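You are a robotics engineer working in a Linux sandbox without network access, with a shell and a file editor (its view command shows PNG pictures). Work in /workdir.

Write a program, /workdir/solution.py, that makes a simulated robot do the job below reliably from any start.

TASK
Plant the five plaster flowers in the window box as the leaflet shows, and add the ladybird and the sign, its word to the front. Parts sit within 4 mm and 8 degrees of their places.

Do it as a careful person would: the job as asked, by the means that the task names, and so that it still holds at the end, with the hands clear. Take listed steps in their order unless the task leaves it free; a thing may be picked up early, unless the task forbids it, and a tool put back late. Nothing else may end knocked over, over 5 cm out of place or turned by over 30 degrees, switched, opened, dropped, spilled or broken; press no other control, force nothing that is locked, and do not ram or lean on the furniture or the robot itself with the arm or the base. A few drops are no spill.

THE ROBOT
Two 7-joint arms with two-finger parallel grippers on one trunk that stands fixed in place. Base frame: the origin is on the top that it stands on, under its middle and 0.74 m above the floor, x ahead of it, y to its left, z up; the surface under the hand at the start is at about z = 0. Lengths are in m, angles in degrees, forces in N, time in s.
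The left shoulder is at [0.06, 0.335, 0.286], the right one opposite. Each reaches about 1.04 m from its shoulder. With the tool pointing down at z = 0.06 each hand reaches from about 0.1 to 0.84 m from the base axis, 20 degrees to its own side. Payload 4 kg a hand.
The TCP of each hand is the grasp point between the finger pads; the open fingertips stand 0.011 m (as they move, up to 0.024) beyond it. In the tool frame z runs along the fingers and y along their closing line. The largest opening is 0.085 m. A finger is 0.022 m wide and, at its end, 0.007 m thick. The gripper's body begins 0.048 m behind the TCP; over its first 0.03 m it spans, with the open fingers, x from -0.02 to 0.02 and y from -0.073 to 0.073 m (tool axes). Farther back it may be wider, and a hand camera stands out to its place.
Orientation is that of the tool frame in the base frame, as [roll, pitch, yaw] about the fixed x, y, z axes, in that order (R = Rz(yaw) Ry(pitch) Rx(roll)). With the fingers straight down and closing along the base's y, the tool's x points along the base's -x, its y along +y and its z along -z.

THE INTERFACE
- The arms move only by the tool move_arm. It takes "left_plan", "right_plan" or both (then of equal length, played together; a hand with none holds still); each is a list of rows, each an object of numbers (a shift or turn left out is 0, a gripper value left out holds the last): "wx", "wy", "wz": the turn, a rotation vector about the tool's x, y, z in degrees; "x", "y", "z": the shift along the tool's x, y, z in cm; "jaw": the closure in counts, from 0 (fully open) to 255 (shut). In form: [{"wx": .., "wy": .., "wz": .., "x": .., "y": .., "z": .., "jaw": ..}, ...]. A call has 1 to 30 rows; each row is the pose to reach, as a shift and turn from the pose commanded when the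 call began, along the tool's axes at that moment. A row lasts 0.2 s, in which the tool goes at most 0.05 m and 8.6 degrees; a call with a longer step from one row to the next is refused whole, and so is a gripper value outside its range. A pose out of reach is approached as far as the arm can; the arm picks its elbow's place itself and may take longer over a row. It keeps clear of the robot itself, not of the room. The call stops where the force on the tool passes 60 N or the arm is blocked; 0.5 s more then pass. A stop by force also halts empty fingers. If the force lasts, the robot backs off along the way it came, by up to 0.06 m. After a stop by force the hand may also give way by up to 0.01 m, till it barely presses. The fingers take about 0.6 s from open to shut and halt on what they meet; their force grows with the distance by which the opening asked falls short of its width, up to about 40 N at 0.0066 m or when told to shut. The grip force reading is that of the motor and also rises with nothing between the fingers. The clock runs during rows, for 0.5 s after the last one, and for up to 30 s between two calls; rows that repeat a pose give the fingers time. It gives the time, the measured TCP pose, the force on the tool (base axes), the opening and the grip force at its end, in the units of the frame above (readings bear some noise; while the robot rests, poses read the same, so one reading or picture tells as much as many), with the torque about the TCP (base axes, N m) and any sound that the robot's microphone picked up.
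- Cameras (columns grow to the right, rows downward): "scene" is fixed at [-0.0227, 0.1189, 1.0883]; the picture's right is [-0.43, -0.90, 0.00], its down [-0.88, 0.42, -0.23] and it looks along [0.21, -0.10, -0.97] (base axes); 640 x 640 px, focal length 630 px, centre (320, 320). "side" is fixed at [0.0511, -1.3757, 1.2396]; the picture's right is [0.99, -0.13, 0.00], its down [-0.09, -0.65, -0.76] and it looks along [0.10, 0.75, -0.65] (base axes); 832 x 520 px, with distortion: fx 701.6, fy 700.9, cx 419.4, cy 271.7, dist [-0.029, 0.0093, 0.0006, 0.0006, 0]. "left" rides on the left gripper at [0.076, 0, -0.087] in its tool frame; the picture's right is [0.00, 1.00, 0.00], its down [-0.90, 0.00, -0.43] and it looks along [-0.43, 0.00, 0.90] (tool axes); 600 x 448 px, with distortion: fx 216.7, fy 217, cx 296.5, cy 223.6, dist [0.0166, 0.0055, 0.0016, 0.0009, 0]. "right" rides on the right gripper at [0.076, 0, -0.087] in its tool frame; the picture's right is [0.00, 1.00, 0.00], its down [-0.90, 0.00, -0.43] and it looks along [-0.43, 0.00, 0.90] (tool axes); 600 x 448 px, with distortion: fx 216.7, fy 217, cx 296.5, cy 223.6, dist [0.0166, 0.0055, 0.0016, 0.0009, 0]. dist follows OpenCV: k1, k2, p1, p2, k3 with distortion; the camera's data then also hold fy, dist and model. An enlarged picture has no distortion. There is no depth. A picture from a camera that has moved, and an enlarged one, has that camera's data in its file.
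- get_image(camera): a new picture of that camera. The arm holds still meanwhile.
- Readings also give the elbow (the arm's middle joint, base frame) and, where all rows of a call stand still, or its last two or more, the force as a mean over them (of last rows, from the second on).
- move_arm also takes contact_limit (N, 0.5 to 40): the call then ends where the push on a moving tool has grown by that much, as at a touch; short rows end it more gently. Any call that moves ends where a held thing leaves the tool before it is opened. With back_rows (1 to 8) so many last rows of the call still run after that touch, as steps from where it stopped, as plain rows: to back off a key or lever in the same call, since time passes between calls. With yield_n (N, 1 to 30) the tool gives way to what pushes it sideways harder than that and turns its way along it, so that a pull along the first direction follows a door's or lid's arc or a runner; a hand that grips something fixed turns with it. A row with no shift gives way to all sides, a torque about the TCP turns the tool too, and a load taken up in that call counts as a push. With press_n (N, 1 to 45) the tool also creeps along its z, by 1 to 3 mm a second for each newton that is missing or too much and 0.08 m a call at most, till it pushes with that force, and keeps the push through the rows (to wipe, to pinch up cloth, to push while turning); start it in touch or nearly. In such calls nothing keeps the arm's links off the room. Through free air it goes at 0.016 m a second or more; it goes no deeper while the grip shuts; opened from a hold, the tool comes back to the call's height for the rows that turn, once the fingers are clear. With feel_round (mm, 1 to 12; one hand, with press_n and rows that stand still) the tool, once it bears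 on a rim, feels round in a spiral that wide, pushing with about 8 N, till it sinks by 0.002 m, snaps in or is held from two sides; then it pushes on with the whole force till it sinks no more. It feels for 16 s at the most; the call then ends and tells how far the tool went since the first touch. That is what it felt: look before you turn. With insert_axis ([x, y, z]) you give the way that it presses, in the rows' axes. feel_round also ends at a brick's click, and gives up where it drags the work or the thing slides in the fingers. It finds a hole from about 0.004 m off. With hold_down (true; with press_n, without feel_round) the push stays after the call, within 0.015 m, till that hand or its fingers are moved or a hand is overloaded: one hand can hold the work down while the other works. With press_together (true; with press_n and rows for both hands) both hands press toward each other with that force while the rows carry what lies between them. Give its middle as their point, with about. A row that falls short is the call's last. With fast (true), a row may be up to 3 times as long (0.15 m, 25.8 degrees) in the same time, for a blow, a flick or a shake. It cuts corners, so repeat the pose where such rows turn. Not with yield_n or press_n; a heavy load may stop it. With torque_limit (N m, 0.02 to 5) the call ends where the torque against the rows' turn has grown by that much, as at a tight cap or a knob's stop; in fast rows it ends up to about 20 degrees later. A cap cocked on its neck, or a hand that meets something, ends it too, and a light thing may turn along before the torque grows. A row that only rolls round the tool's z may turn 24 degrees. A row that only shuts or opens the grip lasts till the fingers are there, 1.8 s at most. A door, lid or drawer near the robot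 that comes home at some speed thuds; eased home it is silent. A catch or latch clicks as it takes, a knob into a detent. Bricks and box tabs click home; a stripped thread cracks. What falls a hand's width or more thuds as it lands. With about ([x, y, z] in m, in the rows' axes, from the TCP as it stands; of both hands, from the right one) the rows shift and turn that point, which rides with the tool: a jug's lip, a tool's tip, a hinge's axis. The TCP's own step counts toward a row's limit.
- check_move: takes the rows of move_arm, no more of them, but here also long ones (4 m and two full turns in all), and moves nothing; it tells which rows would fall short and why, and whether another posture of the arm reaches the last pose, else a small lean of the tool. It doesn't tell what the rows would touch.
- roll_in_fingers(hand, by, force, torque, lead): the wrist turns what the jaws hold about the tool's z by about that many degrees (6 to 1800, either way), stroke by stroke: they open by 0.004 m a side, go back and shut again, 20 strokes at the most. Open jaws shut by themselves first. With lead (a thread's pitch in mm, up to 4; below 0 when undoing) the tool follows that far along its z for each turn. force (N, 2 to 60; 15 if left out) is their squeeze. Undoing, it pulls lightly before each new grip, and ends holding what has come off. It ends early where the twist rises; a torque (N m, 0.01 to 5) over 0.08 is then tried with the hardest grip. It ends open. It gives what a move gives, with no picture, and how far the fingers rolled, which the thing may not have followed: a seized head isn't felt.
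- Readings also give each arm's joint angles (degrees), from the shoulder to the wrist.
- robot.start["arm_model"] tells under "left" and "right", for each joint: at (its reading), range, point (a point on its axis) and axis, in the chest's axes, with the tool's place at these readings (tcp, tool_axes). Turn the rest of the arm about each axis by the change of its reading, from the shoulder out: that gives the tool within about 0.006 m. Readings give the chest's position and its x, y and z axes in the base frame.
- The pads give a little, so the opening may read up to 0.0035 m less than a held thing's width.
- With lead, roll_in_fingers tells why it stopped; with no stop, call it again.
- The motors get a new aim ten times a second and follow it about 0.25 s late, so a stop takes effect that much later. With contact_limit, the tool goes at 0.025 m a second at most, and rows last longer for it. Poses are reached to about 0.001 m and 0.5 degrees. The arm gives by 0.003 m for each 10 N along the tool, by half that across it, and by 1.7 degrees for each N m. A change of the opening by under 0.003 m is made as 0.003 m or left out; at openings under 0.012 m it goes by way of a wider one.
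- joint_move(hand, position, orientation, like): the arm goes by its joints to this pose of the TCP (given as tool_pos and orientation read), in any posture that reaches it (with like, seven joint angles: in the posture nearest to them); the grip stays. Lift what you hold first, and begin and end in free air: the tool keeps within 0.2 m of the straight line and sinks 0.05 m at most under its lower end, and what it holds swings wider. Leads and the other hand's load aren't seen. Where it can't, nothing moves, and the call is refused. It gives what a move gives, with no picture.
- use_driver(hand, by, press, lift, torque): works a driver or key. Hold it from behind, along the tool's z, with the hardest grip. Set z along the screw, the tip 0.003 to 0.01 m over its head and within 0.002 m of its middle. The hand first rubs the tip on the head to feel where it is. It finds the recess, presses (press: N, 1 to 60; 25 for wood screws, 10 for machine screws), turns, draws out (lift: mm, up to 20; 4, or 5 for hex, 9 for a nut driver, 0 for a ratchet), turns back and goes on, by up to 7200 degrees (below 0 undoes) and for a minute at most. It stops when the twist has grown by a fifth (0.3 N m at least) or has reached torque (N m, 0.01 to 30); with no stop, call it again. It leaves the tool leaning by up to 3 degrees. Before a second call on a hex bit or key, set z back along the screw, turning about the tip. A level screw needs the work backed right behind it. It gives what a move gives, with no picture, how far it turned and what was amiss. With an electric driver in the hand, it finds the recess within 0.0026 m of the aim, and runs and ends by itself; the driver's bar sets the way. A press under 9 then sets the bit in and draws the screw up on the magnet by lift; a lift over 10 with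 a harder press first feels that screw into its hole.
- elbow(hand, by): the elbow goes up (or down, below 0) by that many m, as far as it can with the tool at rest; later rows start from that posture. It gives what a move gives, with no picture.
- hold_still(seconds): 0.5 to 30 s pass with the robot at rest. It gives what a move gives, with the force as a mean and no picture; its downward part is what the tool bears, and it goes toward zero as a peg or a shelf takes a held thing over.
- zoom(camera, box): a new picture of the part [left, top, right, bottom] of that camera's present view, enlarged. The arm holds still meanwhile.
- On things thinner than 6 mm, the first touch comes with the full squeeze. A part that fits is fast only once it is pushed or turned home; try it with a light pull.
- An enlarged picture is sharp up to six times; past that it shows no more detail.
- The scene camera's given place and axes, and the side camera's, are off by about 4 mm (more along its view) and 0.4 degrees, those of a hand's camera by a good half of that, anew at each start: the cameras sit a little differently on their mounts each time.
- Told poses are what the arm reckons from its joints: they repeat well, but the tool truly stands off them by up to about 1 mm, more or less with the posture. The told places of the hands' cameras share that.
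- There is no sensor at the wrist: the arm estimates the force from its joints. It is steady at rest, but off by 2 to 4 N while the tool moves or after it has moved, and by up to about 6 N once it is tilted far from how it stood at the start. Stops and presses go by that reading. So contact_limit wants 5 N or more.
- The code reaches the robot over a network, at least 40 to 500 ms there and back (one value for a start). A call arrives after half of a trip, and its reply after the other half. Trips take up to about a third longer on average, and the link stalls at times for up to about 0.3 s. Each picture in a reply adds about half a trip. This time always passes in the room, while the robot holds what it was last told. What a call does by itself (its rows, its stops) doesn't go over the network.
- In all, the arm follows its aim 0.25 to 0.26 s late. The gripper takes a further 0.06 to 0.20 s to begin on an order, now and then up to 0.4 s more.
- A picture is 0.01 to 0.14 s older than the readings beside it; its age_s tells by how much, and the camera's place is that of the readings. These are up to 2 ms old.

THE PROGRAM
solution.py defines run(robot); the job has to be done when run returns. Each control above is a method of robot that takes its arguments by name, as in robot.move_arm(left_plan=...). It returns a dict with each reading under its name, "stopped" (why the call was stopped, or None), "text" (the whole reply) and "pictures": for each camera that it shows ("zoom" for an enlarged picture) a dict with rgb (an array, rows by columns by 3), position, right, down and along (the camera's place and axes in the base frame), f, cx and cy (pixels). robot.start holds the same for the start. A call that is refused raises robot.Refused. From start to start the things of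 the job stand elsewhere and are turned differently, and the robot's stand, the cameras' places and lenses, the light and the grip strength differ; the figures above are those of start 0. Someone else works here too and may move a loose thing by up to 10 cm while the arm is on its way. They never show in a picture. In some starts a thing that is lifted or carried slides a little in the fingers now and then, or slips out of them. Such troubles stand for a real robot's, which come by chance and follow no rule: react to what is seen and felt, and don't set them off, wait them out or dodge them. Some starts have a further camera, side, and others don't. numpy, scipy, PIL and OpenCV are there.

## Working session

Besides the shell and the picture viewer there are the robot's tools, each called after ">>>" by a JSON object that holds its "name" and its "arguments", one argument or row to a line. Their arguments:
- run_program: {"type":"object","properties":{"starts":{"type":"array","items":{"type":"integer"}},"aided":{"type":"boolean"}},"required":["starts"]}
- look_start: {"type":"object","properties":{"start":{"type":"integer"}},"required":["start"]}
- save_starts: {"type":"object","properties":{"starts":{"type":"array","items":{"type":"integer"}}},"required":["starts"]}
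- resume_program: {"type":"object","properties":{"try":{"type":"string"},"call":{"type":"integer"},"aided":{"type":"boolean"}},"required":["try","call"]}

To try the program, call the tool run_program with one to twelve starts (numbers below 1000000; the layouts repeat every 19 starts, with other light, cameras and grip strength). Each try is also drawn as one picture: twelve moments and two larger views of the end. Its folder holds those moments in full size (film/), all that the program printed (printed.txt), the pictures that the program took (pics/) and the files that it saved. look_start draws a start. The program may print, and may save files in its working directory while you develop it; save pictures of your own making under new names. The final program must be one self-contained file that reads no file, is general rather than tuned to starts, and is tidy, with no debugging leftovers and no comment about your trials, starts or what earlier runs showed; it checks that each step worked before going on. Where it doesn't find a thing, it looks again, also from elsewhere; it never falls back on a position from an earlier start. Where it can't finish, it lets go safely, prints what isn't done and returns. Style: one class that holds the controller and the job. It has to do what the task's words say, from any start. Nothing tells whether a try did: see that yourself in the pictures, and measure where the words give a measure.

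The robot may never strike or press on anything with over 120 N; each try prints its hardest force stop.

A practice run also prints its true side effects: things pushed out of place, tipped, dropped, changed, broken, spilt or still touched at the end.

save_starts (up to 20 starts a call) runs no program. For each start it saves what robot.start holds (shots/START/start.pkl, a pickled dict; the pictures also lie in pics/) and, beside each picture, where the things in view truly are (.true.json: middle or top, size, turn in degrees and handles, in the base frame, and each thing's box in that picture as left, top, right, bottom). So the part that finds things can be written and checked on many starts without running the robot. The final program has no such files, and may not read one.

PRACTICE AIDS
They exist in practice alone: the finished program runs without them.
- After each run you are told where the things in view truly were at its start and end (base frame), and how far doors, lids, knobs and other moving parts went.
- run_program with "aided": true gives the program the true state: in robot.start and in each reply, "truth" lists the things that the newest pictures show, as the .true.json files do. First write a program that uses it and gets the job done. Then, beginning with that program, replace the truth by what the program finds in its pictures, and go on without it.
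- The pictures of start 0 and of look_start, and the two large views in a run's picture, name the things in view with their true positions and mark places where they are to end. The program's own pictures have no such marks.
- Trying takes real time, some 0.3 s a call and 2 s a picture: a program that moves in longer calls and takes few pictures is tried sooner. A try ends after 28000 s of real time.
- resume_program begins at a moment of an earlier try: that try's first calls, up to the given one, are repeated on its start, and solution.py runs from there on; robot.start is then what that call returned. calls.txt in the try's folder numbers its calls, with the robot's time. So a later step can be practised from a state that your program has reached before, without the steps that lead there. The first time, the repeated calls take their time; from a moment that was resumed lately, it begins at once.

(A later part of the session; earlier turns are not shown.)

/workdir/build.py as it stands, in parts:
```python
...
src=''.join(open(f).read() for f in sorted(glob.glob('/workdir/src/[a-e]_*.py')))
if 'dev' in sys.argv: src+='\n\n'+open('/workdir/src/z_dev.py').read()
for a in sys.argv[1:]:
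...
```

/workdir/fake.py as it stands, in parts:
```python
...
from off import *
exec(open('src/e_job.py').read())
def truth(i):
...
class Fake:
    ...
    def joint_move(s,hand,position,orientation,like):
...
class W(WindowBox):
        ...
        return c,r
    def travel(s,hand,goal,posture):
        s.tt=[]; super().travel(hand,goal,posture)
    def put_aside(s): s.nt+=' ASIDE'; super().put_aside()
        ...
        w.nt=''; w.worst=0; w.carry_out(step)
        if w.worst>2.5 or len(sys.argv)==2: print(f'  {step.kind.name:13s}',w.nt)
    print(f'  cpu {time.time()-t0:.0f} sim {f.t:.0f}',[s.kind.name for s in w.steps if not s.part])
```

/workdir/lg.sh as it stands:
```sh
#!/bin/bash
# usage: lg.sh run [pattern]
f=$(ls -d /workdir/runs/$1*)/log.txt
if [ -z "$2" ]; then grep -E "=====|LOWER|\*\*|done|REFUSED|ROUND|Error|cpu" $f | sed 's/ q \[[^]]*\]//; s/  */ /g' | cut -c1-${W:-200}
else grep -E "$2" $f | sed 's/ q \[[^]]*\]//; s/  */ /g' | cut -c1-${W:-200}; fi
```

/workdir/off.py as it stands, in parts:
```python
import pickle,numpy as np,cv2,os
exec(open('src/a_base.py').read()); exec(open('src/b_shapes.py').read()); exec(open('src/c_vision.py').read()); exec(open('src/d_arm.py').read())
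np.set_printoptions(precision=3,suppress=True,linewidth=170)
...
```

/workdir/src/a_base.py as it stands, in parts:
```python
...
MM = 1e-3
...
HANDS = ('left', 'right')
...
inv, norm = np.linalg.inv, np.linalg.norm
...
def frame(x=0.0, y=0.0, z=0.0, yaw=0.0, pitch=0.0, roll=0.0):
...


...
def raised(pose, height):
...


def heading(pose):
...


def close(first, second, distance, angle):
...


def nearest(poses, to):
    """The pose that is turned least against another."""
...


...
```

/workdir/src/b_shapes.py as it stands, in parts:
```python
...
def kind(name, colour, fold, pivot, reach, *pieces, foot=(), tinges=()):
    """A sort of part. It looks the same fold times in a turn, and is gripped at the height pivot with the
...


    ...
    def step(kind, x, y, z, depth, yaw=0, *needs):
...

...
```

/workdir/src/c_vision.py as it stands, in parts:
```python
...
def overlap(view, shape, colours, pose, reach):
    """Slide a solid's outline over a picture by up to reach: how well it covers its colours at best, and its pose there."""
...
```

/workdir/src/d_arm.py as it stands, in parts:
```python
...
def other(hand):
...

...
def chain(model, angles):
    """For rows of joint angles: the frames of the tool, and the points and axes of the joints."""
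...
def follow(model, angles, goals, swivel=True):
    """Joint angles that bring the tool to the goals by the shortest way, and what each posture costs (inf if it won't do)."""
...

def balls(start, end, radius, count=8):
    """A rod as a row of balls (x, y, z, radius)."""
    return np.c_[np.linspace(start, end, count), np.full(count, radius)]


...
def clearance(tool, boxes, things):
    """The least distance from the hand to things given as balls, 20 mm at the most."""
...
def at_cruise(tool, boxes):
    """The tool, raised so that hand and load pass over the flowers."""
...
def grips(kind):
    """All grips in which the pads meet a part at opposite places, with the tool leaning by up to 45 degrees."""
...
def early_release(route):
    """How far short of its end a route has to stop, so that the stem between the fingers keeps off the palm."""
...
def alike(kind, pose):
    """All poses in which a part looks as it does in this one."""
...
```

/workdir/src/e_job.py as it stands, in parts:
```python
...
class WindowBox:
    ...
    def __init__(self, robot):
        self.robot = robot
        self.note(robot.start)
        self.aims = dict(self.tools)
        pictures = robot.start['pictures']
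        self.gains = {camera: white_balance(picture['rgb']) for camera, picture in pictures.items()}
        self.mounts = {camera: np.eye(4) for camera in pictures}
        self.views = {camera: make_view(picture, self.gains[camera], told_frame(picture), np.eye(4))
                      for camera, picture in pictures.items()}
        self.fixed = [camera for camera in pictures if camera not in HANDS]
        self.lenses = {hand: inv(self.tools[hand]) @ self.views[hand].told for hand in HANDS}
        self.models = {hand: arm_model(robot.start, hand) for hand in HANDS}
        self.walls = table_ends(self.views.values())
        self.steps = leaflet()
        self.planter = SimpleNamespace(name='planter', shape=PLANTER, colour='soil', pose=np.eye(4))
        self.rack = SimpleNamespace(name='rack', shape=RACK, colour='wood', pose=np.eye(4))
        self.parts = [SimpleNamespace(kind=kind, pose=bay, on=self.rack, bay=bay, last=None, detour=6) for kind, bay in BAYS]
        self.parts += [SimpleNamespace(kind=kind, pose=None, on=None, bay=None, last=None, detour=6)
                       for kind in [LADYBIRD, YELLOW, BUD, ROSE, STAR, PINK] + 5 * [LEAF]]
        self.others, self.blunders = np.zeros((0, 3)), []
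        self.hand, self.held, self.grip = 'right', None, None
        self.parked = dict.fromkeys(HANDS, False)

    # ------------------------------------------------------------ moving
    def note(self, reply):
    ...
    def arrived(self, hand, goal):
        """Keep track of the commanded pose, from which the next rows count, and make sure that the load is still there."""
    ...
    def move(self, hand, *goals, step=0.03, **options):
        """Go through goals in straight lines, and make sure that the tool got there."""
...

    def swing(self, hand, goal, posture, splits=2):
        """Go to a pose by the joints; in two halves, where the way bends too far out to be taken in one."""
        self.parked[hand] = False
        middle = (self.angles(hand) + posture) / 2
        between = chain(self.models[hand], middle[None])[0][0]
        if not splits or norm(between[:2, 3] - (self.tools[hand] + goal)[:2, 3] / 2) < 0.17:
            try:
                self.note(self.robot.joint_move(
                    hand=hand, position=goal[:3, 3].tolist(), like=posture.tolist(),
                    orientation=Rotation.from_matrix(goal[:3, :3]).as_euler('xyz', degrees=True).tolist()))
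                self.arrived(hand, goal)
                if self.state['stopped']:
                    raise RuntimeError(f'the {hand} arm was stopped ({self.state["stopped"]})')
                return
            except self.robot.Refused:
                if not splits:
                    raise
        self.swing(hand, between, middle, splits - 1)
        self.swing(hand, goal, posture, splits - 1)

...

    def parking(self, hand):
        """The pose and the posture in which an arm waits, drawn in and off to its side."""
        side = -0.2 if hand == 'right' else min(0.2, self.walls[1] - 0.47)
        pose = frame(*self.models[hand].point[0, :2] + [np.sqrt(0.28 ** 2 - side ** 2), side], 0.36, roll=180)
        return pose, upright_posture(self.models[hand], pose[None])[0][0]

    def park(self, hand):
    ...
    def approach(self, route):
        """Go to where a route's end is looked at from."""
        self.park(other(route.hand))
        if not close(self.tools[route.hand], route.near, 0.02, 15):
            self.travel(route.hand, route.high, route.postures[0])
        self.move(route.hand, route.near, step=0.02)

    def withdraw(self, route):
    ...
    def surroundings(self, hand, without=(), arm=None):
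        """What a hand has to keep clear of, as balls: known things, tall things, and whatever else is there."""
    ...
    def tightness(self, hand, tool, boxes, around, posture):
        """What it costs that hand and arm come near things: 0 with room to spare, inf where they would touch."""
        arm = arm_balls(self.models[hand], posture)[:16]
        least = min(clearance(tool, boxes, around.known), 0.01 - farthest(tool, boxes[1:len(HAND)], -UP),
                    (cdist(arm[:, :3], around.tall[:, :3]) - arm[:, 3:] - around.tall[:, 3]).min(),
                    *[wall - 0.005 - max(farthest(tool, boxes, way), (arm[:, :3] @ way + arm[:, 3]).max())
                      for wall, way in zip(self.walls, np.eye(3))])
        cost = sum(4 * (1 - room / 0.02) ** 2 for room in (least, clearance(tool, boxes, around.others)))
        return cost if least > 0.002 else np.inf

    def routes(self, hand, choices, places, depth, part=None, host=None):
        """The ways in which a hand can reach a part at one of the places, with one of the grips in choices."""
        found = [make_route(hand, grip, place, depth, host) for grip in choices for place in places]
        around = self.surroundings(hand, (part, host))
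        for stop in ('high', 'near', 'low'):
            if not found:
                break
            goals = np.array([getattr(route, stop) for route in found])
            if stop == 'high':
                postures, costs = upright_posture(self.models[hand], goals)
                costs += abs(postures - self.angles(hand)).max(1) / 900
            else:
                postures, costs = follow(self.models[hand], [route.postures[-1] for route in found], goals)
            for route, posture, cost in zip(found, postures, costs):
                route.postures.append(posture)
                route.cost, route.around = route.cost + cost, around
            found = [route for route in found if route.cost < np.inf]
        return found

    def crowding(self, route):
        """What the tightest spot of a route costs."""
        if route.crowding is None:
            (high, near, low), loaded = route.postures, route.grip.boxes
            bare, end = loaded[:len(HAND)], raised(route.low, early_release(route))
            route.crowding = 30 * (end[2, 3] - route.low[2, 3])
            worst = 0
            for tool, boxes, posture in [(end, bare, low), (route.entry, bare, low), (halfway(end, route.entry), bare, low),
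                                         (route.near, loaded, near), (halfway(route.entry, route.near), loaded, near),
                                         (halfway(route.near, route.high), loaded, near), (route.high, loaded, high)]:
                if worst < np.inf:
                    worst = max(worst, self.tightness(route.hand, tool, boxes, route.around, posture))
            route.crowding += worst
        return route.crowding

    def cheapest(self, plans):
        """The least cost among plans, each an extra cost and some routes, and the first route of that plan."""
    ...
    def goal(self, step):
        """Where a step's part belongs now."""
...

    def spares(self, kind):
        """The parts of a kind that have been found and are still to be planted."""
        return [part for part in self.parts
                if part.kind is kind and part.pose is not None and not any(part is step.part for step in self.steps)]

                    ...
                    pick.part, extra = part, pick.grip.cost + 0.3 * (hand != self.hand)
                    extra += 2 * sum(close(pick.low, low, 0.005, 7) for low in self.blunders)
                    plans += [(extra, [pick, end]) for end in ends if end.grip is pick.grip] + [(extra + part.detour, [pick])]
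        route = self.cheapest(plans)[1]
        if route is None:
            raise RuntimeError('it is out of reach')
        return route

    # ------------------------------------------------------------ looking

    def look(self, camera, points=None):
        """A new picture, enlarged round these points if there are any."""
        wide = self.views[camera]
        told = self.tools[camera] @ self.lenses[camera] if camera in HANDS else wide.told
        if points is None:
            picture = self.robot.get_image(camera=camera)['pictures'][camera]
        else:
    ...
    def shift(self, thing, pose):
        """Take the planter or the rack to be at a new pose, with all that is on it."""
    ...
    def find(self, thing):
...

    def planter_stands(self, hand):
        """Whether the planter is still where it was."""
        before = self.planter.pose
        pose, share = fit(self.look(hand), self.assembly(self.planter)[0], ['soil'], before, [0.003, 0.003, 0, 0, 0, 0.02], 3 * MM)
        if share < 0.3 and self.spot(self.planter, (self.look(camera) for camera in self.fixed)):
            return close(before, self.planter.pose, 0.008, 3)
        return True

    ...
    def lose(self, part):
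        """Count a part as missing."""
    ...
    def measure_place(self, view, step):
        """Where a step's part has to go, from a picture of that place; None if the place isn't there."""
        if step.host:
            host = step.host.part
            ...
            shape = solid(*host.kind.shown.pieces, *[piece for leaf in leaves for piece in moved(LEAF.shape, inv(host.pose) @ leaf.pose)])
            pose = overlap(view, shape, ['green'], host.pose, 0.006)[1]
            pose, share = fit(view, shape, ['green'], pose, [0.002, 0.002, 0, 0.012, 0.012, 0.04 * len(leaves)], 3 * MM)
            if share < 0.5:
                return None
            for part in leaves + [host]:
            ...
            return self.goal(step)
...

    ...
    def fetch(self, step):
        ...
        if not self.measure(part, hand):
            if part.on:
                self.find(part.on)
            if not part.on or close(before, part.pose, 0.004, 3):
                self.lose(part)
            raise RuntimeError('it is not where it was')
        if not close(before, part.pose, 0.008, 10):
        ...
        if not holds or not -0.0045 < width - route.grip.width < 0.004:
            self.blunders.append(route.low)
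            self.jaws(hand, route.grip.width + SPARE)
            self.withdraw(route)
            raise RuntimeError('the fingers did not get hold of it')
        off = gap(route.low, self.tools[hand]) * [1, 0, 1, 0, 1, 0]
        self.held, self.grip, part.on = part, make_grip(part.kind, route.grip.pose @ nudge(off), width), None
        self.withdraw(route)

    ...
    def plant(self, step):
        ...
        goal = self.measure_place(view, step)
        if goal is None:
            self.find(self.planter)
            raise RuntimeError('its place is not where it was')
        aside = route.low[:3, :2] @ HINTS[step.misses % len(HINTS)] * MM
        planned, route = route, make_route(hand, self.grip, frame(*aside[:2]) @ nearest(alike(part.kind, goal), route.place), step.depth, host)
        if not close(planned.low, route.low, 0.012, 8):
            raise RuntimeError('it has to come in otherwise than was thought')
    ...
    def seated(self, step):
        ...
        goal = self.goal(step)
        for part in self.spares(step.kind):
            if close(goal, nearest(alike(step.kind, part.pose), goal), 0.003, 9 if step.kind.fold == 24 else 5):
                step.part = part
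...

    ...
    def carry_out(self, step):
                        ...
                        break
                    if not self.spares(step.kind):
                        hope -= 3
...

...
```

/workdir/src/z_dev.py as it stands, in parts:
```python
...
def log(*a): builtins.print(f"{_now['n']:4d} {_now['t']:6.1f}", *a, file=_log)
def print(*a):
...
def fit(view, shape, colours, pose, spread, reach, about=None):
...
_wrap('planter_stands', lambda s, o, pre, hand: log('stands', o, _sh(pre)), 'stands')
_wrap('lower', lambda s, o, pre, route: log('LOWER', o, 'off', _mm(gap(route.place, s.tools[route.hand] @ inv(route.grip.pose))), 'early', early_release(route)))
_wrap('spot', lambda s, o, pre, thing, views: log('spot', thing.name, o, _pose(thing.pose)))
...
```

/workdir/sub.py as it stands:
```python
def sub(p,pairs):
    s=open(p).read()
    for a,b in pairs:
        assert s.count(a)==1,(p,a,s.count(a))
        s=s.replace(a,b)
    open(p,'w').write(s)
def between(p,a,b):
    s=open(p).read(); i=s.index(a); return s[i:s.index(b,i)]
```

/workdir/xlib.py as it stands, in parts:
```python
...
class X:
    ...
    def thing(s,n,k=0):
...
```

```bash
cd /workdir && W=250 ./lg.sh 024_start20 "." | awk '$1>=185 && $1<=225'
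```

```text
 185 401.6 measure leaf pair True [422.1 101.1 -0.0 y149.9 lean0.0] (-0.4 0.2 0.0 | 0.0 0.0 -0.0) [1.0, 1.0, 1.0, 0.29]
 186 403.8 jaw r [421.7 101.5 97.4] [-179.9, 0.2, 149.7] F [-2.4, -1.2, 1.5] w 35.3 0.1
 187 407.8 feel r [422. 101.2 27.3] [-179.9, 0.2, 149.7] F [-1.2, -1.8, 2.1] w 35.3 0.0
 188 409.3 jaw r [422. 101.3 27.4] [-179.9, 0.2, 149.7] F [-1.3, -1.8, 2.1] w 20.8 18.2
 189 410.5 mv r [421.7 100.8 37.1] [-179.9, 0.2, 149.7] F [-0.5, -0.5, 0.7] w 20.8 18.0
 190 412.0 mv r [422.4 100.7 98.3] [-179.9, 0.2, 149.7] F [-2.5, 0.7, 0.3] w 20.8 17.7
 190 412.0 plan 0.57 ('right', '[325.9 -18.8 95.6 y126.4 lean0.4]', 'w 21 tight 0.54')
 191 413.9 mv r [421.9 101. 212.8] [-179.9, 0.2, 149.7] F [-0.2, -0.1, 0.8] w 20.8 17.8
 192 416.2 jm r [324.6 -18.7 248.1] [179.7, 0.4, 126.8] F [-1.6, 0.3, -0.1] w 20.8 18.3
 193 417.4 mv r [325.2 -18.6 248.2] [179.8, 0.5, 126.3] F [-1.4, -0.9, 0.7] w 20.8 18.2
 194 417.4 loose leaf pair
 194 417.4 load (0.2 0.7 0.0 | -0.0 0.1 0.3) tool axes (-0.3 0.7 0.0 | 0.0 0.1 0.3) [0.96, 0.96, 0.97, 0.97, 0.97]
 194 417.4 place [326.0 -19.1 68.2 y-53.8 lean0.2] planter [303.7 -19.7 0.0 y-88.8 lean0.0] rel (0.1 0.3 -0.1 | 0.2 -0.0 -0.0) [0.94]
 195 421.6 feel r [325.5 -18.9 188.1] [179.5, 0.2, 125.8] F [-0.2, -1.1, 2.5] w 20.8 17.8
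 196 427.3 feel r [326.3 -18.6 114. ] [179.5, 0.2, 125.8] F [-2.4, -2.2, 2.0] w 20.8 18.0
 196 427.3 LOWER True off (0.2 -0.1 18.4 | -0.3 0.1 -0.1) early 0.018000000000000002
 197 427.3 stands True [0.74]
 198 429.2 jaw r [326.3 -18.6 114.1] [179.5, 0.2, 125.8] F [-2.3, -2.2, 2.0] w 35.3 0.0
 199 431.7 mv r [327. -19.2 188.2] [179.4, 0.1, 125.8] F [-0.5, 1.1, -0.5] w 35.3 0.1
 200 433.3 mv r [325.9 -18.4 248.8] [179.9, 0.0, 125.8] F [-0.1, -2.4, 1.7] w 35.3 0.0
 201 433.3 measure leaf pair True [326.5 -18.5 68.2 y-48.2 lean0.2] (-0.2 0.8 -0.0 | -0.0 0.0 5.6) [0.84, 0.84, 0.27, 0.84]
 201 433.3 ** leaf pair: it does not sit right
 201 433.3 plan 1.98 ('right', '[326.4 -18.5 95.6 y131.8 lean0.2]', 'w 21 tight 0.54')
 202 437.0 mv r [325.7 -18.3 248.4] [179.9, 0.1, 131.8] F [0.4, -2.0, 1.1] w 35.3 0.1
 203 437.0 measure leaf pair True [326.7 -18.7 68.2 y-48.2 lean0.2] (0.3 -0.0 -0.0 | -0.0 0.0 0.0) [0.89, 0.89, 0.89, 0.29]
 204 438.8 jaw r [325.7 -18.3 248.5] [179.9, 0.0, 131.8] F [0.4, -2.0, 1.0] w 35.3 0.1
 205 446.7 feel r [327.4 -17.9 107.9] [179.9, 0.1, 131.8] F [-0.5, -1.8, 2.2] w 35.3 0.1 stopped in row 26 (right hand): TOUCH
 206 447.8 jaw r [326.6 -19.4 108. ] [179.9, 0.1, 131.8] F [0.2, -2.1, 0.9] w 35.3 0.0
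 207 450.2 mv r [326.4 -19.2 188.5] [179.9, 0.0, 131.8] F [-1.2, -1.7, 1.1] w 35.3 0.1
 208 451.9 mv r [325.7 -20.2 248.6] [179.9, 0.0, 131.8] F [-0.3, -0.8, -0.2] w 35.3 0.0
 208 451.9 ** leaf pair: the fingers did not get hold of it
 208 451.9 plan 2.13 ('right', '[79.4 118.2 27.4 y152.6 lean0.0]', 'w 21 tight 0.66')
 209 456.6 jm r [ 79.7 118.6 211.9] [-179.9, 0.2, 152.4] F [0.0, -1.4, 1.2] w 35.3 0.0
 210 458.9 mv r [ 79.7 118.3 97.3] [-179.9, 0.1, 152.4] F [-1.3, -1.3, 2.7] w 35.3 0.0
 211 458.9 measure leaf pair True [78.0 118.0 -0.0 y152.6 lean0.0] (1.1 0.8 0.0 | 0.0 0.0 -0.0) [1.0, 1.0, 1.0, 0.29]
 212 460.7 jaw r [ 79.6 118.3 97.5] [-179.9, 0.1, 152.4] F [-1.3, -1.3, 2.8] w 35.3 0.1
 213 464.7 feel r [ 77.4 117.9 27.3] [-179.9, 0.1, 152.4] F [-2.9, -0.3, 2.3] w 35.3 0.0
 214 466.4 jaw r [ 77.4 117.9 27.3] [-179.9, 0.1, 152.4] F [-2.9, -0.4, 2.2] w 20.8 18.6
 215 467.6 mv r [ 77.6 117.8 37.3] [-179.9, 0.1, 152.4] F [-1.0, 0.4, -0.1] w 20.8 18.7
 216 469.1 mv r [ 78. 118.1 97.2] [-179.9, 0.1, 152.4] F [-1.1, 0.4, -0.6] w 20.8 18.4
 216 469.1 plan 1.35 ('right', '[325.6 -18.8 95.5 y126.2 lean0.3]', 'w 21 tight 1.30')
 217 471.0 mv r [ 77.7 117.9 212.7] [-179.9, 0.1, 152.4] F [0.8, -0.8, 0.4] w 20.8 18.8
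 218 473.8 jm r [325.2 -19. 248.2] [179.6, 0.2, 126.1] F [-1.1, -1.2, 0.8] w 20.8 18.7
 219 475.0 mv r [325. -18.6 247.9] [179.6, 0.3, 126.2] F [-1.0, -1.2, 0.7] w 20.8 18.2
 220 475.0 loose leaf pair
 220 475.0 load (-0.2 0.7 0.0 | -0.0 0.1 0.3) tool axes (0.1 0.7 0.0 | 0.0 0.1 0.3) [0.98, 0.98, 0.98, 0.98, 0.98]
 220 475.0 place None planter [303.7 -19.7 0.0 y-88.8 lean0.0] rel None [0.36]
 221 475.0 spot planter True [304.0 -20.0 -0.0 y-89.1 lean0.0]
 221 475.0 ** leaf pair: its place is not where it was
 221 475.0 plan 1.23 ('right', '[326.4 -18.6 95.5 y125.6 lean0.2]', 'w 21 tight 1.23')
 222 479.7 mv r [326.1 -18.9 248. ] [179.6, 0.3, 125.7] F [-0.5, -1.5, 0.4] w 20.8 18.4
 223 479.7 loose leaf pair
 223 479.7 load (-0.0 -0.0 -0.0 | -0.0 0.0 0.0) tool axes (0.0 0.0 -0.0 | 0.0 0.0 0.0) [1.0, 1.0, 0.99, 0.99, 0.99]
 223 479.7 place None planter [304.0 -20.0 -0.0 y-89.1 lean0.0] rel None [0.35]
 224 479.7 spot planter True [304.5 -20.3 0.0 y-88.7 lean0.0]
 224 479.7 ** leaf pair: its place is not where it was
 224 479.7 plan 1.23 ('right', '[326.9 -18.8 95.5 y125.9 lean0.2]', 'w 21 tight 1.23')
 225 484.4 mv r [326. -18.9 248. ] [179.6, 0.3, 125.7] F [-0.5, -1.5, 0.4] w 20.8 18.2
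```

```bash
cd /workdir && head -1 runs/024_start33/log.txt; awk '$1>=280 && $1<=296' runs/024_start33/log.txt | sed 's/  */ /g' | cut -c1-300
```

```text
   0    0.0 walls (np.float64(0.6960000000000007), np.float64(0.6880000000000013))
 280 588.5 mv r [309.8 272.3 194.8] [-180.0, -0.2, -45.9] q [ 67 54 -1 42 1 85 -114] F [0.6, -0.9, -0.4] w 34.8 0.0
 281 588.5 measure leaf pair True [309.7 273.3 68.0 y-52.4 lean0.2] (0.4 0.4 -0.0 | -0.0 0.0 -0.3) [0.99, 0.98, 0.99, 0.28]
 281 588.5 done leaf pair (-0.9 0.0 -0.3 | 0.0 0.2 -0.3)
 281 588.5 ===== leaf pair x 120 cpu 34
 281 588.5 plan 4.20 ('left', '[37.7 468.1 29.1 y150.0 lean30.0]', 'w 21 tight 0.00')
 282 590.3 mv r [308.9 272.7 207.5] [-180.0, -0.2, -45.9] q [ 67 54 -1 40 1 87 -114] F [0.3, -0.7, -0.1] w 34.8 0.1
 283 595.1 jm r [ 539.3 -237.6 331.8] [179.7, -0.4, -23.0] q [ 11 24 -1 71 1 85 -34] F [0.1, -0.4, -0.9] w 34.8 0.1
 284 600.0 jm r [ 255.4 -530.2 359.8] [180.0, -0.3, 0.0] q [-46 -5 0 101 0 83 46] F [0.6, -0.8, -1.3] w 34.8 0.1
 285 604.5 jm l [ 11.9 483.1 230.8] [179.9, 30.1, 149.8] q [-124 7 5 123 -11 78 -16] F [-1.2, -1.0, 0.8] w 35.2 0.1
 286 606.8 mv l [ 11.9 482.8 91.2] [179.9, 30.1, 149.8] q [-126 28 4 134 -16 48 -6] F [-3.2, -0.1, 0.6] w 35.2 0.0
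 287 606.8 measure leaf pair True [49.6 459.6 0.0 y164.5 lean0.0] (-2.2 2.1 0.0 | 0.0 0.0 -0.5) [1.0, 1.0, 1.0, 0.35]
 288 608.1 jaw l [ 11.8 482.9 91.3] [179.9, 30.1, 149.7] q [-126 28 4 134 -16 48 -6] F [-3.1, 0.1, 0.5] w 35.2 0.0
 289 612.1 feel l [ 39.4 465.6 28.7] [179.9, 30.1, 149.8] q [-128 40 -2 141 -22 29 -1] F [-3.6, -0.2, 2.6] w 35.2 0.0
 290 613.8 jaw l [ 39.4 465.8 28.7] [179.9, 30.1, 149.2] q [-127 40 -2 141 -22 29 -1] F [-3.2, -0.8, 2.3] w 20.8 20.7
 291 614.9 mv l [ 39.7 465.5 39. ] [179.9, 30.0, 149.3] q [-127 37 -1 141 -22 31 -2] F [-2.5, 1.2, -0.7] w 20.8 21.4
 292 616.1 mv l [ 13.4 480.1 91.4] [179.9, 30.1, 149.2] q [-126 28 4 135 -16 48 -6] F [-1.3, -0.4, 0.2] w 20.8 21.5
 292 616.1 plan 0.21 ('left', '[327.4 22.1 97.0 y-67.9 lean30.1]', 'w 21 tight 0.00')
 293 618.4 mv l [ 13.1 480.7 230.8] [-179.9, 30.0, 149.4] q [-122 7 7 124 -11 78 -15] F [-1.4, -0.4, 0.0] w 20.8 21.1
 294 620.9 jm l [ 56.4 520.7 239.7] [-178.5, 30.0, 120.1] q [-99 12 5 116 -8 82 -13] F [-1.7, -0.9, -0.3] w 20.8 21.7 the left wrist leant on something, up to 59 N hardest press of base, trunk or arm so far: 42 N stops so far: 1 stopped (left hand): the arm was blocked; the commanded pose is now the
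 294 620.9 ** leaf pair: the left arm was stopped (stopped (left hand): the arm was blocked; the commanded pose is now the measured one)
 294 620.9 plan 0.18 ('left', '[327.4 22.1 97.0 y-67.9 lean30.1]', 'w 21 tight 0.00')
 295 622.7 jm l [ 57.7 519.4 240.4] [-178.4, 30.0, 119.1] q [-98 12 5 116 -7 82 -13] F [-0.9, -0.4, 1.3] w 20.8 21.5 the left wrist leant on something, up to 60 N hardest press of base, trunk or arm so far: 47 N stops so far: 2 stopped (left hand): the arm was blocked (hand on something outside); th
 295 622.7 ** leaf pair: the left arm was stopped (stopped (left hand): the arm was blocked (hand on something outside); the commanded pose is now the measured one)
 295 622.7 plan 0.17 ('left', '[327.4 22.1 97.0 y-67.9 lean30.1]', 'w 21 tight 0.00')
 296 624.3 jm l [ 59. 518.1 241.5] [-178.3, 30.1, 118.4] q [-98 12 5 116 -7 83 -12] F [-1.1, -0.2, -0.3] w 20.8 22.1 the left wrist leant on something, up to 56 N hardest press of base, trunk or arm so far: 47 N stops so far: 3 stopped (left hand): the arm was blocked (hand on something outside); th
 296 624.3 ** leaf pair: the left arm was stopped (stopped (left hand): the arm was blocked (hand on something outside); the commanded pose is now the measured one)
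 296 624.3 plan 0.17 ('left', '[327.4 22.1 97.0 y-67.9 lean30.1]', 'w 21 tight 0.00')
```

```bash
cd /workdir && python - <<'E'
import cv2,numpy as np,glob
a=cv2.imread('runs/024_start19/ov/0366_hover.jpg'); b=cv2.imread('runs/024_start20/ov/0220_hover.jpg')
print(a.shape,b.shape)
f=sorted(glob.glob('runs/024_start33/film/*')); print(f)
h=max(a.shape[0],b.shape[0]); cv2.imwrite('v/a.png',np.hstack([np.pad(x,((0,h-len(x)),(0,0),(0,0))) for x in(a,b)]))
E
```

```text
(447, 600, 3) (447, 600, 3)
['runs/024_start33/film/00_0s.png', 'runs/024_start33/film/01_29s.png', 'runs/024_start33/film/02_59s.png', 'runs/024_start33/film/03_72s.png', 'runs/024_start33/film/04_103s.png', 'runs/024_start33/film/05_140s.png', 'runs/024_start33/film/06_201s.png', 'runs/024_start33/film/07_250s.png', 'runs/024_start33/film/08_316s.png', 'runs/024_start33/film/09_395s.png', 'runs/024_start33/film/10_522s.png', 'runs/024_start33/film/11_634s.png']
```

View /workdir/v/a.png

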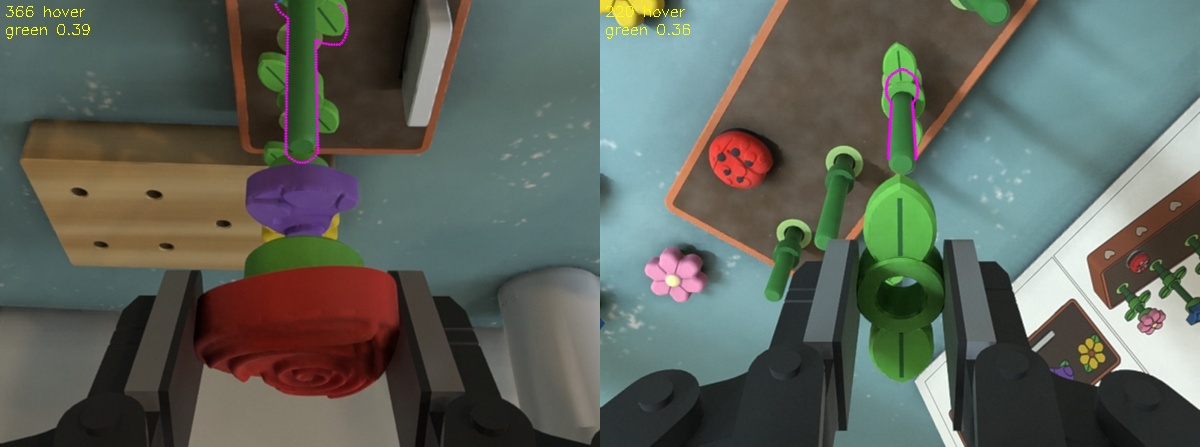

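View /workdir/runs/024_start33/film.png

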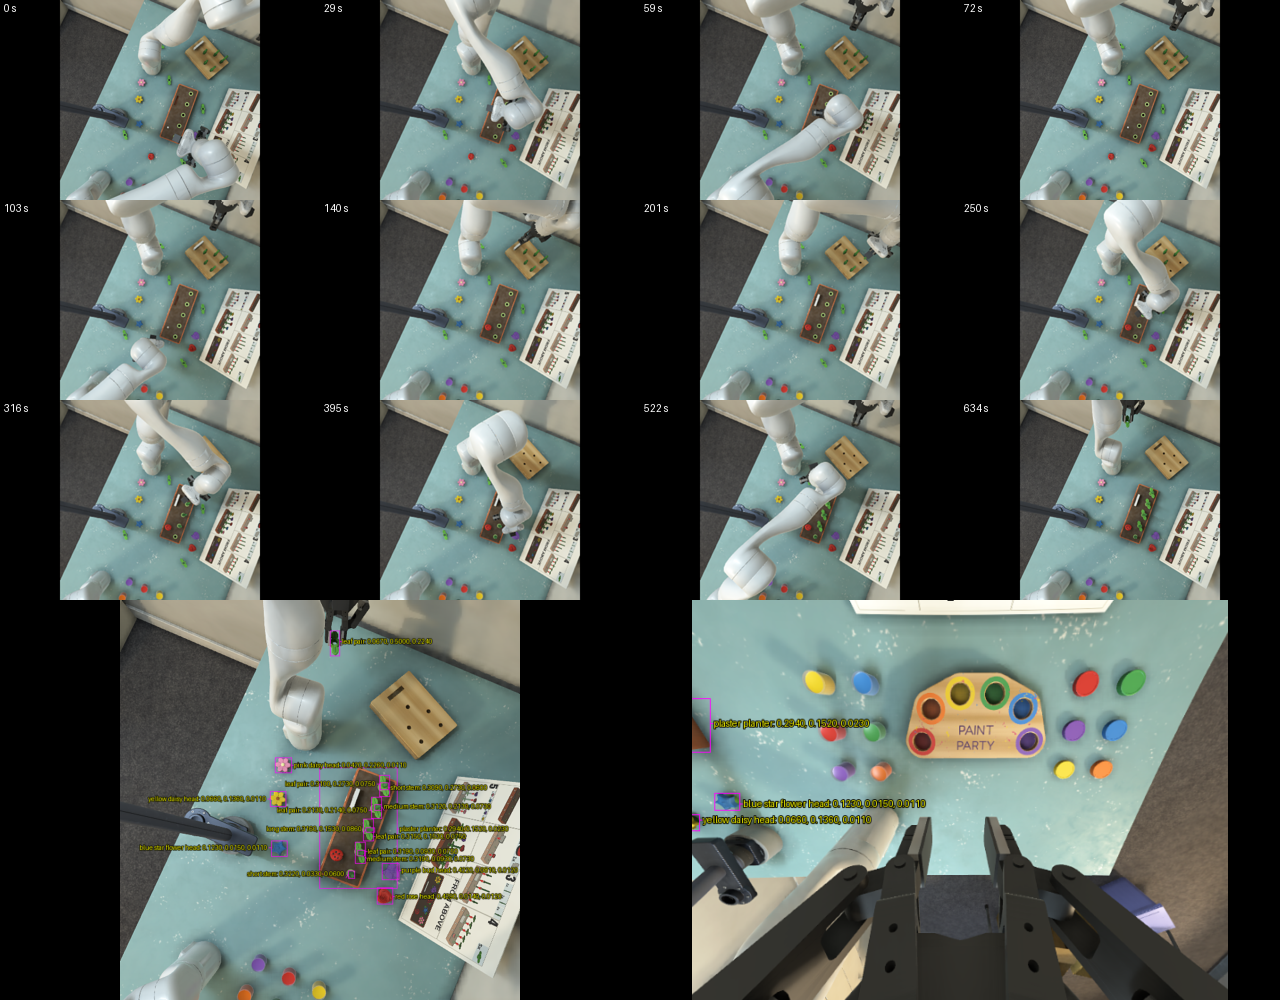

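```bash
cd /workdir && python - <<'E'
from sub import *
p='src/e_job.py'
sub(p,[
(between(p,'    def swing(self, hand','    def parking(self'),'''    def joint_move(self, hand, goal, posture):
        self.parked[hand] = False
        self.note(self.robot.joint_move(
            hand=hand, position=goal[:3, 3].tolist(), like=posture.tolist(),
            orientation=Rotation.from_matrix(goal[:3, :3]).as_euler('xyz', degrees=True).tolist()))
        stopped = self.state['stopped']
        self.arrived(hand, goal)
        return stopped

    def swing(self, hand, goal, posture, splits=2):
        """Go to a pose by the joints; in two halves, where the way bends too far out to be taken in one. Go back if stopped."""
        start, angles = self.aims[hand], self.angles(hand)
        middle = (angles + posture) / 2
        between = chain(self.models[hand], middle[None])[0][0]
        if not splits or norm(between[:2, 3] - (start + goal)[:2, 3] / 2) < 0.17:
            try:
                if self.joint_move(hand, goal, posture):
                    self.barred[hand].append(self.angles(hand))
                    self.joint_move(hand, start, angles)
                    raise RuntimeError(f'the {hand} arm was stopped on its way')
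                return
            except self.robot.Refused:
                if not splits:
                    raise
        self.swing(hand, between, middle, splits - 1)
        self.swing(hand, goal, posture, splits - 1)

    def leg(self, hand, first, second, around):
        """The best height for a swing between two stations, each a pose and a posture: its cost, its ends and its last posture."""
        boxes, model, ways = self.boxes(hand), self.models[hand], []
        for lift in (0, 0.04, 0.08, 0.12, 0.16):
            ends = np.array([raised(at_cruise(first[0], boxes), lift), raised(second[0], lift)])
            angles, costs = follow(model, [first[1], second[1]], ends)
            path = np.linspace(*angles, 3 + int(np.ptp(angles, axis=0).max() / 6))[1:-1]
            cost = max(self.tightness(hand, pose, boxes, around, each) for pose, each in zip(chain(model, path)[0], path))
            if np.isinf(costs[1]) or any(abs(path - barred)[:, :6].max(1).min() < 8 for barred in self.barred[hand]):
                cost = np.inf
            ways.append((cost + 5 * lift, ends, angles[1]))
            if cost < 1:
                break
        return min(ways, key=lambda way: way[0])

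    def travel(self, hand, goal, posture):
        """Rise, and swing to a pose by the joints: as high as it takes to pass everything, and drawing the arm in if need be."""
        model, around = self.models[hand], self.surroundings(hand, arm=self.angles(other(hand)))
        here, there = (self.aims[hand], self.angles(hand)), (goal, posture)
        legs = [self.leg(hand, here, there, around)]
        least = legs[0][0]
        for share, radius in [(share, radius) for radius in (0.26, 0.2, 0.34) for share in (0.5, 0.25, 0.75, 0, 1)]:
            if least < 3:
                break
            via = drawn_in(model, here[1] + share * (posture - here[1]), radius)
            detour = [self.leg(hand, here, via, around), self.leg(hand, via, there, around)]
            if max(leg[0] for leg in detour) + 1 < least:
                least, legs = max(leg[0] for leg in detour) + 1, detour
        if least == np.inf:
            raise RuntimeError(f'the {hand} arm has no free way')
        for _, (start, end), posture in legs:
            if not close(self.tools[hand], start, 0.005, 1):
                self.move(hand, start)
            self.swing(hand, end, posture)
        if not close(self.tools[hand], goal, 0.005, 1):
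            self.move(hand, goal)

'''),
('''        self.parked = dict.fromkeys(HANDS, False)
''','''        self.parked, self.barred = dict.fromkeys(HANDS, False), {hand: [] for hand in HANDS}
'''),
])
sub('src/d_arm.py',[('''def balls(start''','''def drawn_in(model, angles, radius):
    """The pose and the posture with the same turn of shoulder and wrist, the tool pointing down that far from the arm's base."""
    posture = np.array([[angles[0], 0, 0, 100, 0, 80, angles[6]]])
    tool = chain(model, posture)[0][0]
    way = (tool[:3, 3] - model.point[0])[:2]
    pose = frame(*model.point[0, :2] + radius * way / norm(way), 0.33, heading(tool), roll=180)
    return pose, follow(model, posture, pose[None], False)[0][0]


def balls(start''')])
sub('fake.py',[('''    def travel(s,hand,goal,posture):
        s.tt=[]; super().travel(hand,goal,posture)''','''    def leg(s,*a):
        o=super().leg(*a); s.tt.append(round(o[0],1)); return o
    def travel(s,hand,goal,posture):
        s.tt=[]; q=s.angles(hand)
        try: super().travel(hand,goal,posture)
        finally:
            if len(s.tt)>1: print('      travel',hand,q.round(),posture.round(),*s.tt[:15])'''),
("if w.worst>2.5 or len(sys.argv)==2","if w.worst>6 or len(sys.argv)==2")])
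E
(python fake.py 0 1 2 3 4 5 6 7 8 > f1.txt 2>&1 &) ; python fake.py 9 10 11 12 13 14 15 16 17 18 > f2.txt 2>&1; sleep 5; cat f1.txt f2.txt | sed 's/  */ /g'
```

```text
== layout 0 others 9878 lady [ 0.328 -0.317]
 cpu 10 sim 481 []
== layout 1 others 9745 lady [ 0.314 -0.334]
 leaf pair [l c9.2 t1.5 l30 w21] [none] ASIDE [l c0.0 t0.0 l30 w21] [r c1.5 t0.0 l0 w21] [r c0.9 t0.8 l0 w21]
 cpu 10 sim 501 []
== layout 2 others 11942 lady [ 0.246 -0.266]
 cpu 9 sim 458 []
== layout 3 others 17459 lady [ 0.211 -0.39 ]
 !! limit left [ -9. 17. -47. 71. 12. 97. 145.]
 travel left [-10. 21. -45. 97. 16. 69. 141.] [ 8. -4. 0. 101. 0. 83. -8.] 3.8 3.5 0.0 3.2 0.9 3.7 0.1 inf inf 3.7 0.1 3.3 0.1 2.9 0.2
 travel right [ 17. 38. -0. 97. -11. 74. -16.] [ 79. 42. 0. 61. 0. 77. -101.] inf 0.0 3.2 0.0 inf 0.0 1.1
 travel right [ 79. 45. -0. 68. 0. 67. -101.] [ 49. 18. 0. 102. 0. 60. -50.] inf 1.1 0.0
 cpu 17 sim 488 []
== layout 4 others 11894 lady [ 0.357 -0.327]
 travel left [ 10. 19. 38. 82. -12. 82. -152.] [-12. -4. 0. 101. 0. 83. 12.] inf inf 0.0 0.4 0.0
 leaf pair [l c9.9 t6.4 l15 w56] [l c0.7 t0.4 l15 w57]
 cpu 11 sim 498 []
== layout 5 others 8950 lady [ 0.295 -0.219]
 travel right [100. 39. 0. 91. -0. 49. -13.] [66. 30. 0. 84. -0. 66. 61.] inf 0.0 0.0
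 cpu 11 sim 518 []
== layout 6 others 11968 lady [ 0.343 -0.203]
 cpu 12 sim 467 []
== layout 7 others 12534 lady [ 0.216 -0.138]
 cpu 11 sim 504 []
== layout 8 others 13263 lady [ 0.158 -0.296]
 cpu 16 sim 457 []
== layout 9 others 9586 lady [ 0.182 -0.256]
 !! limit left [ 26. 27. 60. 75. -23. 90. -149.]
 cpu 10 sim 488 []
== layout 10 others 12042 lady [ 0.171 -0.155]
 cpu 10 sim 491 []
== layout 11 others 12140 lady [ 0.337 -0.195]
 !! limit left [-36. 25. -62. 58. 23. 109. 164.]
 leaf pair [r c8.0 t6.1 l15 w21] [r c0.2 t0.1 l15 w21]
 cpu 11 sim 483 []
== layout 12 others 12147 lady [ 0.315 -0.286]
 cpu 9 sim 493 []
== layout 13 others 9687 lady [ 0.321 -0.437]
 cpu 10 sim 477 []
== layout 14 others 10220 lady [ 0.248 -0.115]
 leaf pair [r c6.7 t1.2 l15 w21] [r c3.4 t1.6 l15 w21]
 travel left [-46. -4. 0. 101. 0. 83. 46.] [-129. 7. 0. 124. -11. 78. -17.] inf inf inf 0.0 2.0
 travel left [-129. 28. -0. 135. -15. 47. -9.] [ 55. 43. 0. 65. 6. 102. 12.] inf inf 0.0 inf inf inf 0.0 0.0 inf inf 0.0 0.8 0.0
 travel right [ 67. 54. -0. 41. 0. 85. -154.] [ 94. 25. 0. 92. 5. 48. 163.] inf 0.0 0.0
 cpu 14 sim 578 []
== layout 15 others 13484 lady [ 0.233 -0.083]
 cpu 12 sim 512 []
== layout 16 others 11034 lady [ 0.272 -0.329]
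 cpu 11 sim 492 []
== layout 17 others 10885 lady [ 0.234 -0.252]
 cpu 10 sim 506 []
== layout 18 others 11623 lady [ 0.242 -0.291]
 cpu 9 sim 481 []
```

```bash
cd /workdir && python - <<'E'
from sub import *
p='src/e_job.py'
sub('src/a_base.py',[('''HINTS = ''','''TOUCHING = 50     # the cost of a pose at which hand or arm would touch something
HINTS = ''')])
sub(p,[
('''0 with room to spare, inf where they would touch."""''','''0 with room to spare, TOUCHING or more where they would touch."""'''),
('''        cost = sum(4 * (1 - room / 0.02) ** 2 for room in (least, clearance(tool, boxes, around.others)))
        return cost if least > 0.002 else np.inf
''','''        if least < 0.002:
            return TOUCHING + (0.002 - least) / MM
        return sum(4 * (1 - room / 0.02) ** 2 for room in (least, clearance(tool, boxes, around.others)))
'''),
('''        if least == np.inf:
            raise''','''        if least > max(TOUCHING, self.tightness(hand, here[0], self.boxes(hand), around, here[1]) + 3):
            raise'''),
('''                if worst < np.inf:
                    worst = max(worst, self.tightness(route.hand, tool, boxes, route.around, posture))
            route.crowding += worst
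''','''                if worst < TOUCHING:
                    worst = max(worst, self.tightness(route.hand, tool, boxes, route.around, posture))
            route.crowding += worst if worst < TOUCHING else np.inf
'''),
('''            route.crowding = 30 * (end[2, 3] - route.low[2, 3])
''','''            route.crowding = 100 * (end[2, 3] - route.low[2, 3])
'''),
('''            found = [route for route in found if route.cost < np.inf]
        return found
''','''            found = [route for route in found if route.cost < np.inf]
        for route in found:
            route.cost += 2 * sum(close(route.low, low, 0.005, 7) for low in self.blunders)
        return found
'''),
('''        self.park(other(route.hand))
        if not close(self.tools[route.hand], route.near, 0.02, 15):
            self.travel(route.hand, route.high, route.postures[0])
        self.move(route.hand, route.near, step=0.02)
''','''        self.blunders.append(route.low)
        self.park(other(route.hand))
        if not close(self.tools[route.hand], route.near, 0.02, 15):
            self.travel(route.hand, route.high, route.postures[0])
        self.move(route.hand, route.near, step=0.02)
        self.blunders.pop()
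'''),
('''"""Go to where a route's end is looked at from."""''','''"""Go to where a route's end is looked at from. The route counts as a blunder unless the hand gets there."""'''),
(between(p,'    def spares(self, kind):','    # ------------------------------------------------------------ looking'),'''    def spares(self, step):
        """The parts that a step can use: the one that is at its place already, or else those that are not in the planter."""
        parts = [part for part in self.parts if part.kind is step.kind and part.pose is not None]
        return ([part for part in parts if part.on is self.planter and close(self.goal(step), part.pose, 0.02, 360)]
                or [part for part in parts if part.on is not self.planter])

    def choose(self, step):
        """The part for a step and the route to pick it up by, such that it can be planted, or else put aside first."""
        choices, parts, plans = grips(step.kind), self.spares(step), []
        host = step.host and step.host.part
        for hand in HANDS:
            ends = self.routes(hand, choices, alike(step.kind, self.goal(step)), step.depth, parts[0] if len(parts) == 1 else None, host)
            for part in parts:
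                planted = part.on is self.planter
                depth = step.depth if planted else 0.03 if part.on else 0.005
                for pick in self.routes(hand, choices, alike(step.kind, part.pose), depth, part, host if planted else None):
                    if not early_release(pick):
                        pick.part, extra = part, pick.grip.cost + 0.3 * (hand != self.hand)
                        plans += [(extra, [pick, end]) for end in ends if end.grip is pick.grip] + [(extra + part.detour, [pick])]
        route = self.cheapest(plans)[1]
        if route is None:
            raise RuntimeError('it is out of reach')
        return route

'''),
('''        for part in self.spares(step.kind):
            if close(goal, nearest(alike(step.kind, part.pose), goal), 0.003, 9 if step.kind.fold == 24 else 5):''',
'''        for part in self.spares(step):
            if close(goal, nearest(alike(step.kind, part.pose), goal), 0.003, 9 if step.kind.fold == 24 else 6.5):'''),
("if not self.spares(step.kind):","if not self.spares(step):"),
('''    def planter_stands(self, hand):''','''    def has_moved(self, thing):
        """Look for the planter or the rack anew, and tell whether it stands elsewhere now."""
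        before = thing.pose
        self.find(thing)
        if close(before, thing.pose, 0.004, 2):
            self.shift(thing, before)
        return thing.pose is not before

    def planter_stands(self, hand):'''),
('''            if part.on:
                self.find(part.on)
            if not part.on or close(before, part.pose, 0.004, 3):
                self.lose(part)
''','''            if not (part.on and self.has_moved(part.on)):
                self.lose(part)
'''),
('''            pose = overlap(view, shape, ['green'], host.pose, 0.006)[1]
            pose, share = fit(view, shape, ['green'], pose, [0.002, 0.002, 0, 0.012, 0.012, 0.04 * len(leaves)], 3 * MM)
            if share < 0.5:
''','''            pose, share = max((fit(view, shape, ['green'], start, [0.002, 0.002, 0, 0.012, 0.012, 0.04 * len(leaves)], 3 * MM)
                               for start in (host.pose, overlap(view, shape, ['green'], host.pose, 0.006)[1])), key=lambda found: found[1])
            if share < (0.3 if close(host.pose, pose, 0.002, 2) else 0.5):
'''),
('''        if goal is None:
            self.find(self.planter)
            raise RuntimeError('its place is not where it was')
''','''        if goal is None:
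            if self.has_moved(self.planter):
                raise RuntimeError('the planter has been moved')
            goal = self.goal(step)
            self.approach(route)
'''),
])
sub('src/z_dev.py',[("log('LOWER', o,","log('LOWER', o,")])
E
(python fake.py 0 1 2 3 4 5 6 7 8 > f1.txt 2>&1 &) ; python fake.py 9 10 11 12 13 14 15 16 17 18 > f2.txt 2>&1; sleep 5; cat f1.txt f2.txt | sed 's/  */ /g' | grep -v "cpu.*\[\]"; python fake.py 1
```

```text
== layout 0 others 9878 lady [ 0.328 -0.317]
== layout 1 others 9745 lady [ 0.314 -0.334]
 leaf pair [l c9.2 t1.5 l30 w21] [none] ASIDE [l c0.0 t0.0 l30 w21] [r c1.5 t0.0 l0 w21] [r c0.9 t0.8 l0 w21]
== layout 2 others 11942 lady [ 0.246 -0.266]
== layout 3 others 17459 lady [ 0.211 -0.39 ]
 !! limit left [ -9. 17. -47. 71. 12. 97. 145.]
 travel left [-10. 21. -45. 97. 16. 69. 141.] [ 8. -4. 0. 101. 0. 83. -8.] 3.8 3.5 0.0 3.2 0.9 3.7 0.1 51.3 61.3 3.7 0.1 3.3 0.1 2.9 0.2
 travel right [ 17. 38. -0. 97. -11. 74. -16.] [ 79. 42. 0. 61. 0. 77. -101.] 71.5 0.0 3.2 0.0 55.6 0.0 1.1
 travel right [ 79. 45. -0. 68. 0. 67. -101.] [ 49. 18. 0. 102. 0. 60. -50.] 54.2 1.1 0.0
== layout 4 others 11894 lady [ 0.357 -0.327]
 travel left [ 10. 19. 38. 82. -12. 82. -152.] [-12. -4. 0. 101. 0. 83. 12.] 59.3 50.5 0.0 0.4 0.0
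 leaf pair [l c9.9 t6.4 l15 w56] [l c0.7 t0.4 l15 w57]
== layout 5 others 8950 lady [ 0.295 -0.219]
 travel right [100. 39. 0. 91. -0. 49. -13.] [66. 30. 0. 84. -0. 66. 61.] 57.7 0.0 0.0
== layout 6 others 11968 lady [ 0.343 -0.203]
== layout 7 others 12534 lady [ 0.216 -0.138]
== layout 8 others 13263 lady [ 0.158 -0.296]
== layout 9 others 9586 lady [ 0.182 -0.256]
 !! limit left [ 26. 27. 60. 75. -23. 90. -149.]
== layout 10 others 12042 lady [ 0.171 -0.155]
== layout 11 others 12140 lady [ 0.337 -0.195]
 !! limit left [-36. 25. -62. 58. 23. 109. 164.]
 leaf pair [r c8.0 t6.1 l15 w21] [r c0.2 t0.1 l15 w21]
== layout 12 others 12147 lady [ 0.315 -0.286]
== layout 13 others 9687 lady [ 0.321 -0.437]
== layout 14 others 10220 lady [ 0.248 -0.115]
 leaf pair [r c6.7 t1.2 l15 w21] [r c3.4 t1.6 l15 w21]
 travel left [-46. -4. 0. 101. 0. 83. 46.] [-129. 7. 0. 124. -11. 78. -17.] 64.8 54.6 53.3 0.0 2.0
 travel left [-129. 28. -0. 135. -15. 47. -9.] [ 55. 43. 0. 65. 6. 102. 12.] 142.3 57.2 0.0 52.6 64.3 60.9 0.0 0.0 121.4 62.8 0.0 0.8 0.0
 travel right [ 67. 54. -0. 41. 0. 85. -154.] [ 94. 25. 0. 92. 5. 48. 163.] 107.4 0.0 0.0
== layout 15 others 13484 lady [ 0.233 -0.083]
== layout 16 others 11034 lady [ 0.272 -0.329]
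== layout 17 others 10885 lady [ 0.234 -0.252]
== layout 18 others 11623 lady [ 0.242 -0.291]
== layout 1 others 9745 lady [ 0.314 -0.334]
  ladybird       [r c2.0 t0.0 l15 w31] [r c1.0 t0.9 l15 w31]
  sign           [r c2.0 t0.0 l15 w64] [r c1.0 t1.0 l15 w64]
  long stem      [l c0.4 t0.0 l0 w10] [l c0.1 t0.0 l0 w10]
  medium stem    [l c0.1 t0.0 l0 w10] [l c0.1 t0.0 l0 w10]
  medium stem    [l c0.6 t0.0 l15 w10] [l c0.1 t0.0 l15 w10]
  short stem     [l c0.2 t0.0 l0 w10] [l c0.0 t0.0 l0 w10]
  short stem     [l c0.6 t0.0 l15 w10] [l c0.1 t0.0 l15 w10]
  leaf pair      [r c2.5 t0.0 l0 w21] [r c1.8 t1.8 l0 w21 e18]
  leaf pair      [r c1.3 t0.1 l0 w21] [r c0.1 t0.1 l0 w21]
  leaf pair      [r c3.5 t2.0 l15 w21] [r c0.8 t0.8 l15 w21]
  leaf pair      [l c5.7 t2.0 l15 w56] [l c0.5 t0.4 l15 w57]
  leaf pair      [l c9.2 t1.5 l30 w21] [none] ASIDE [l c0.0 t0.0 l30 w21] [r c1.5 t0.0 l0 w21] [r c0.9 t0.8 l0 w21]
  yellow daisy   [l c0.4 t0.0 l0 w38] [l c0.1 t0.0 l0 w38]
  pink daisy     [l c0.2 t0.0 l0 w38] [l c0.0 t0.0 l0 w38]
  purple bud     [l c0.1 t0.0 l0 w42] [l c0.0 t0.0 l0 w41]
  blue star      [l c0.1 t0.0 l0 w38] [l c0.0 t0.0 l0 w38]
  red rose       [l c3.2 t1.0 l30 w39] [l c0.7 t0.5 l30 w38]
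  cpu 11 sim 501 []
```

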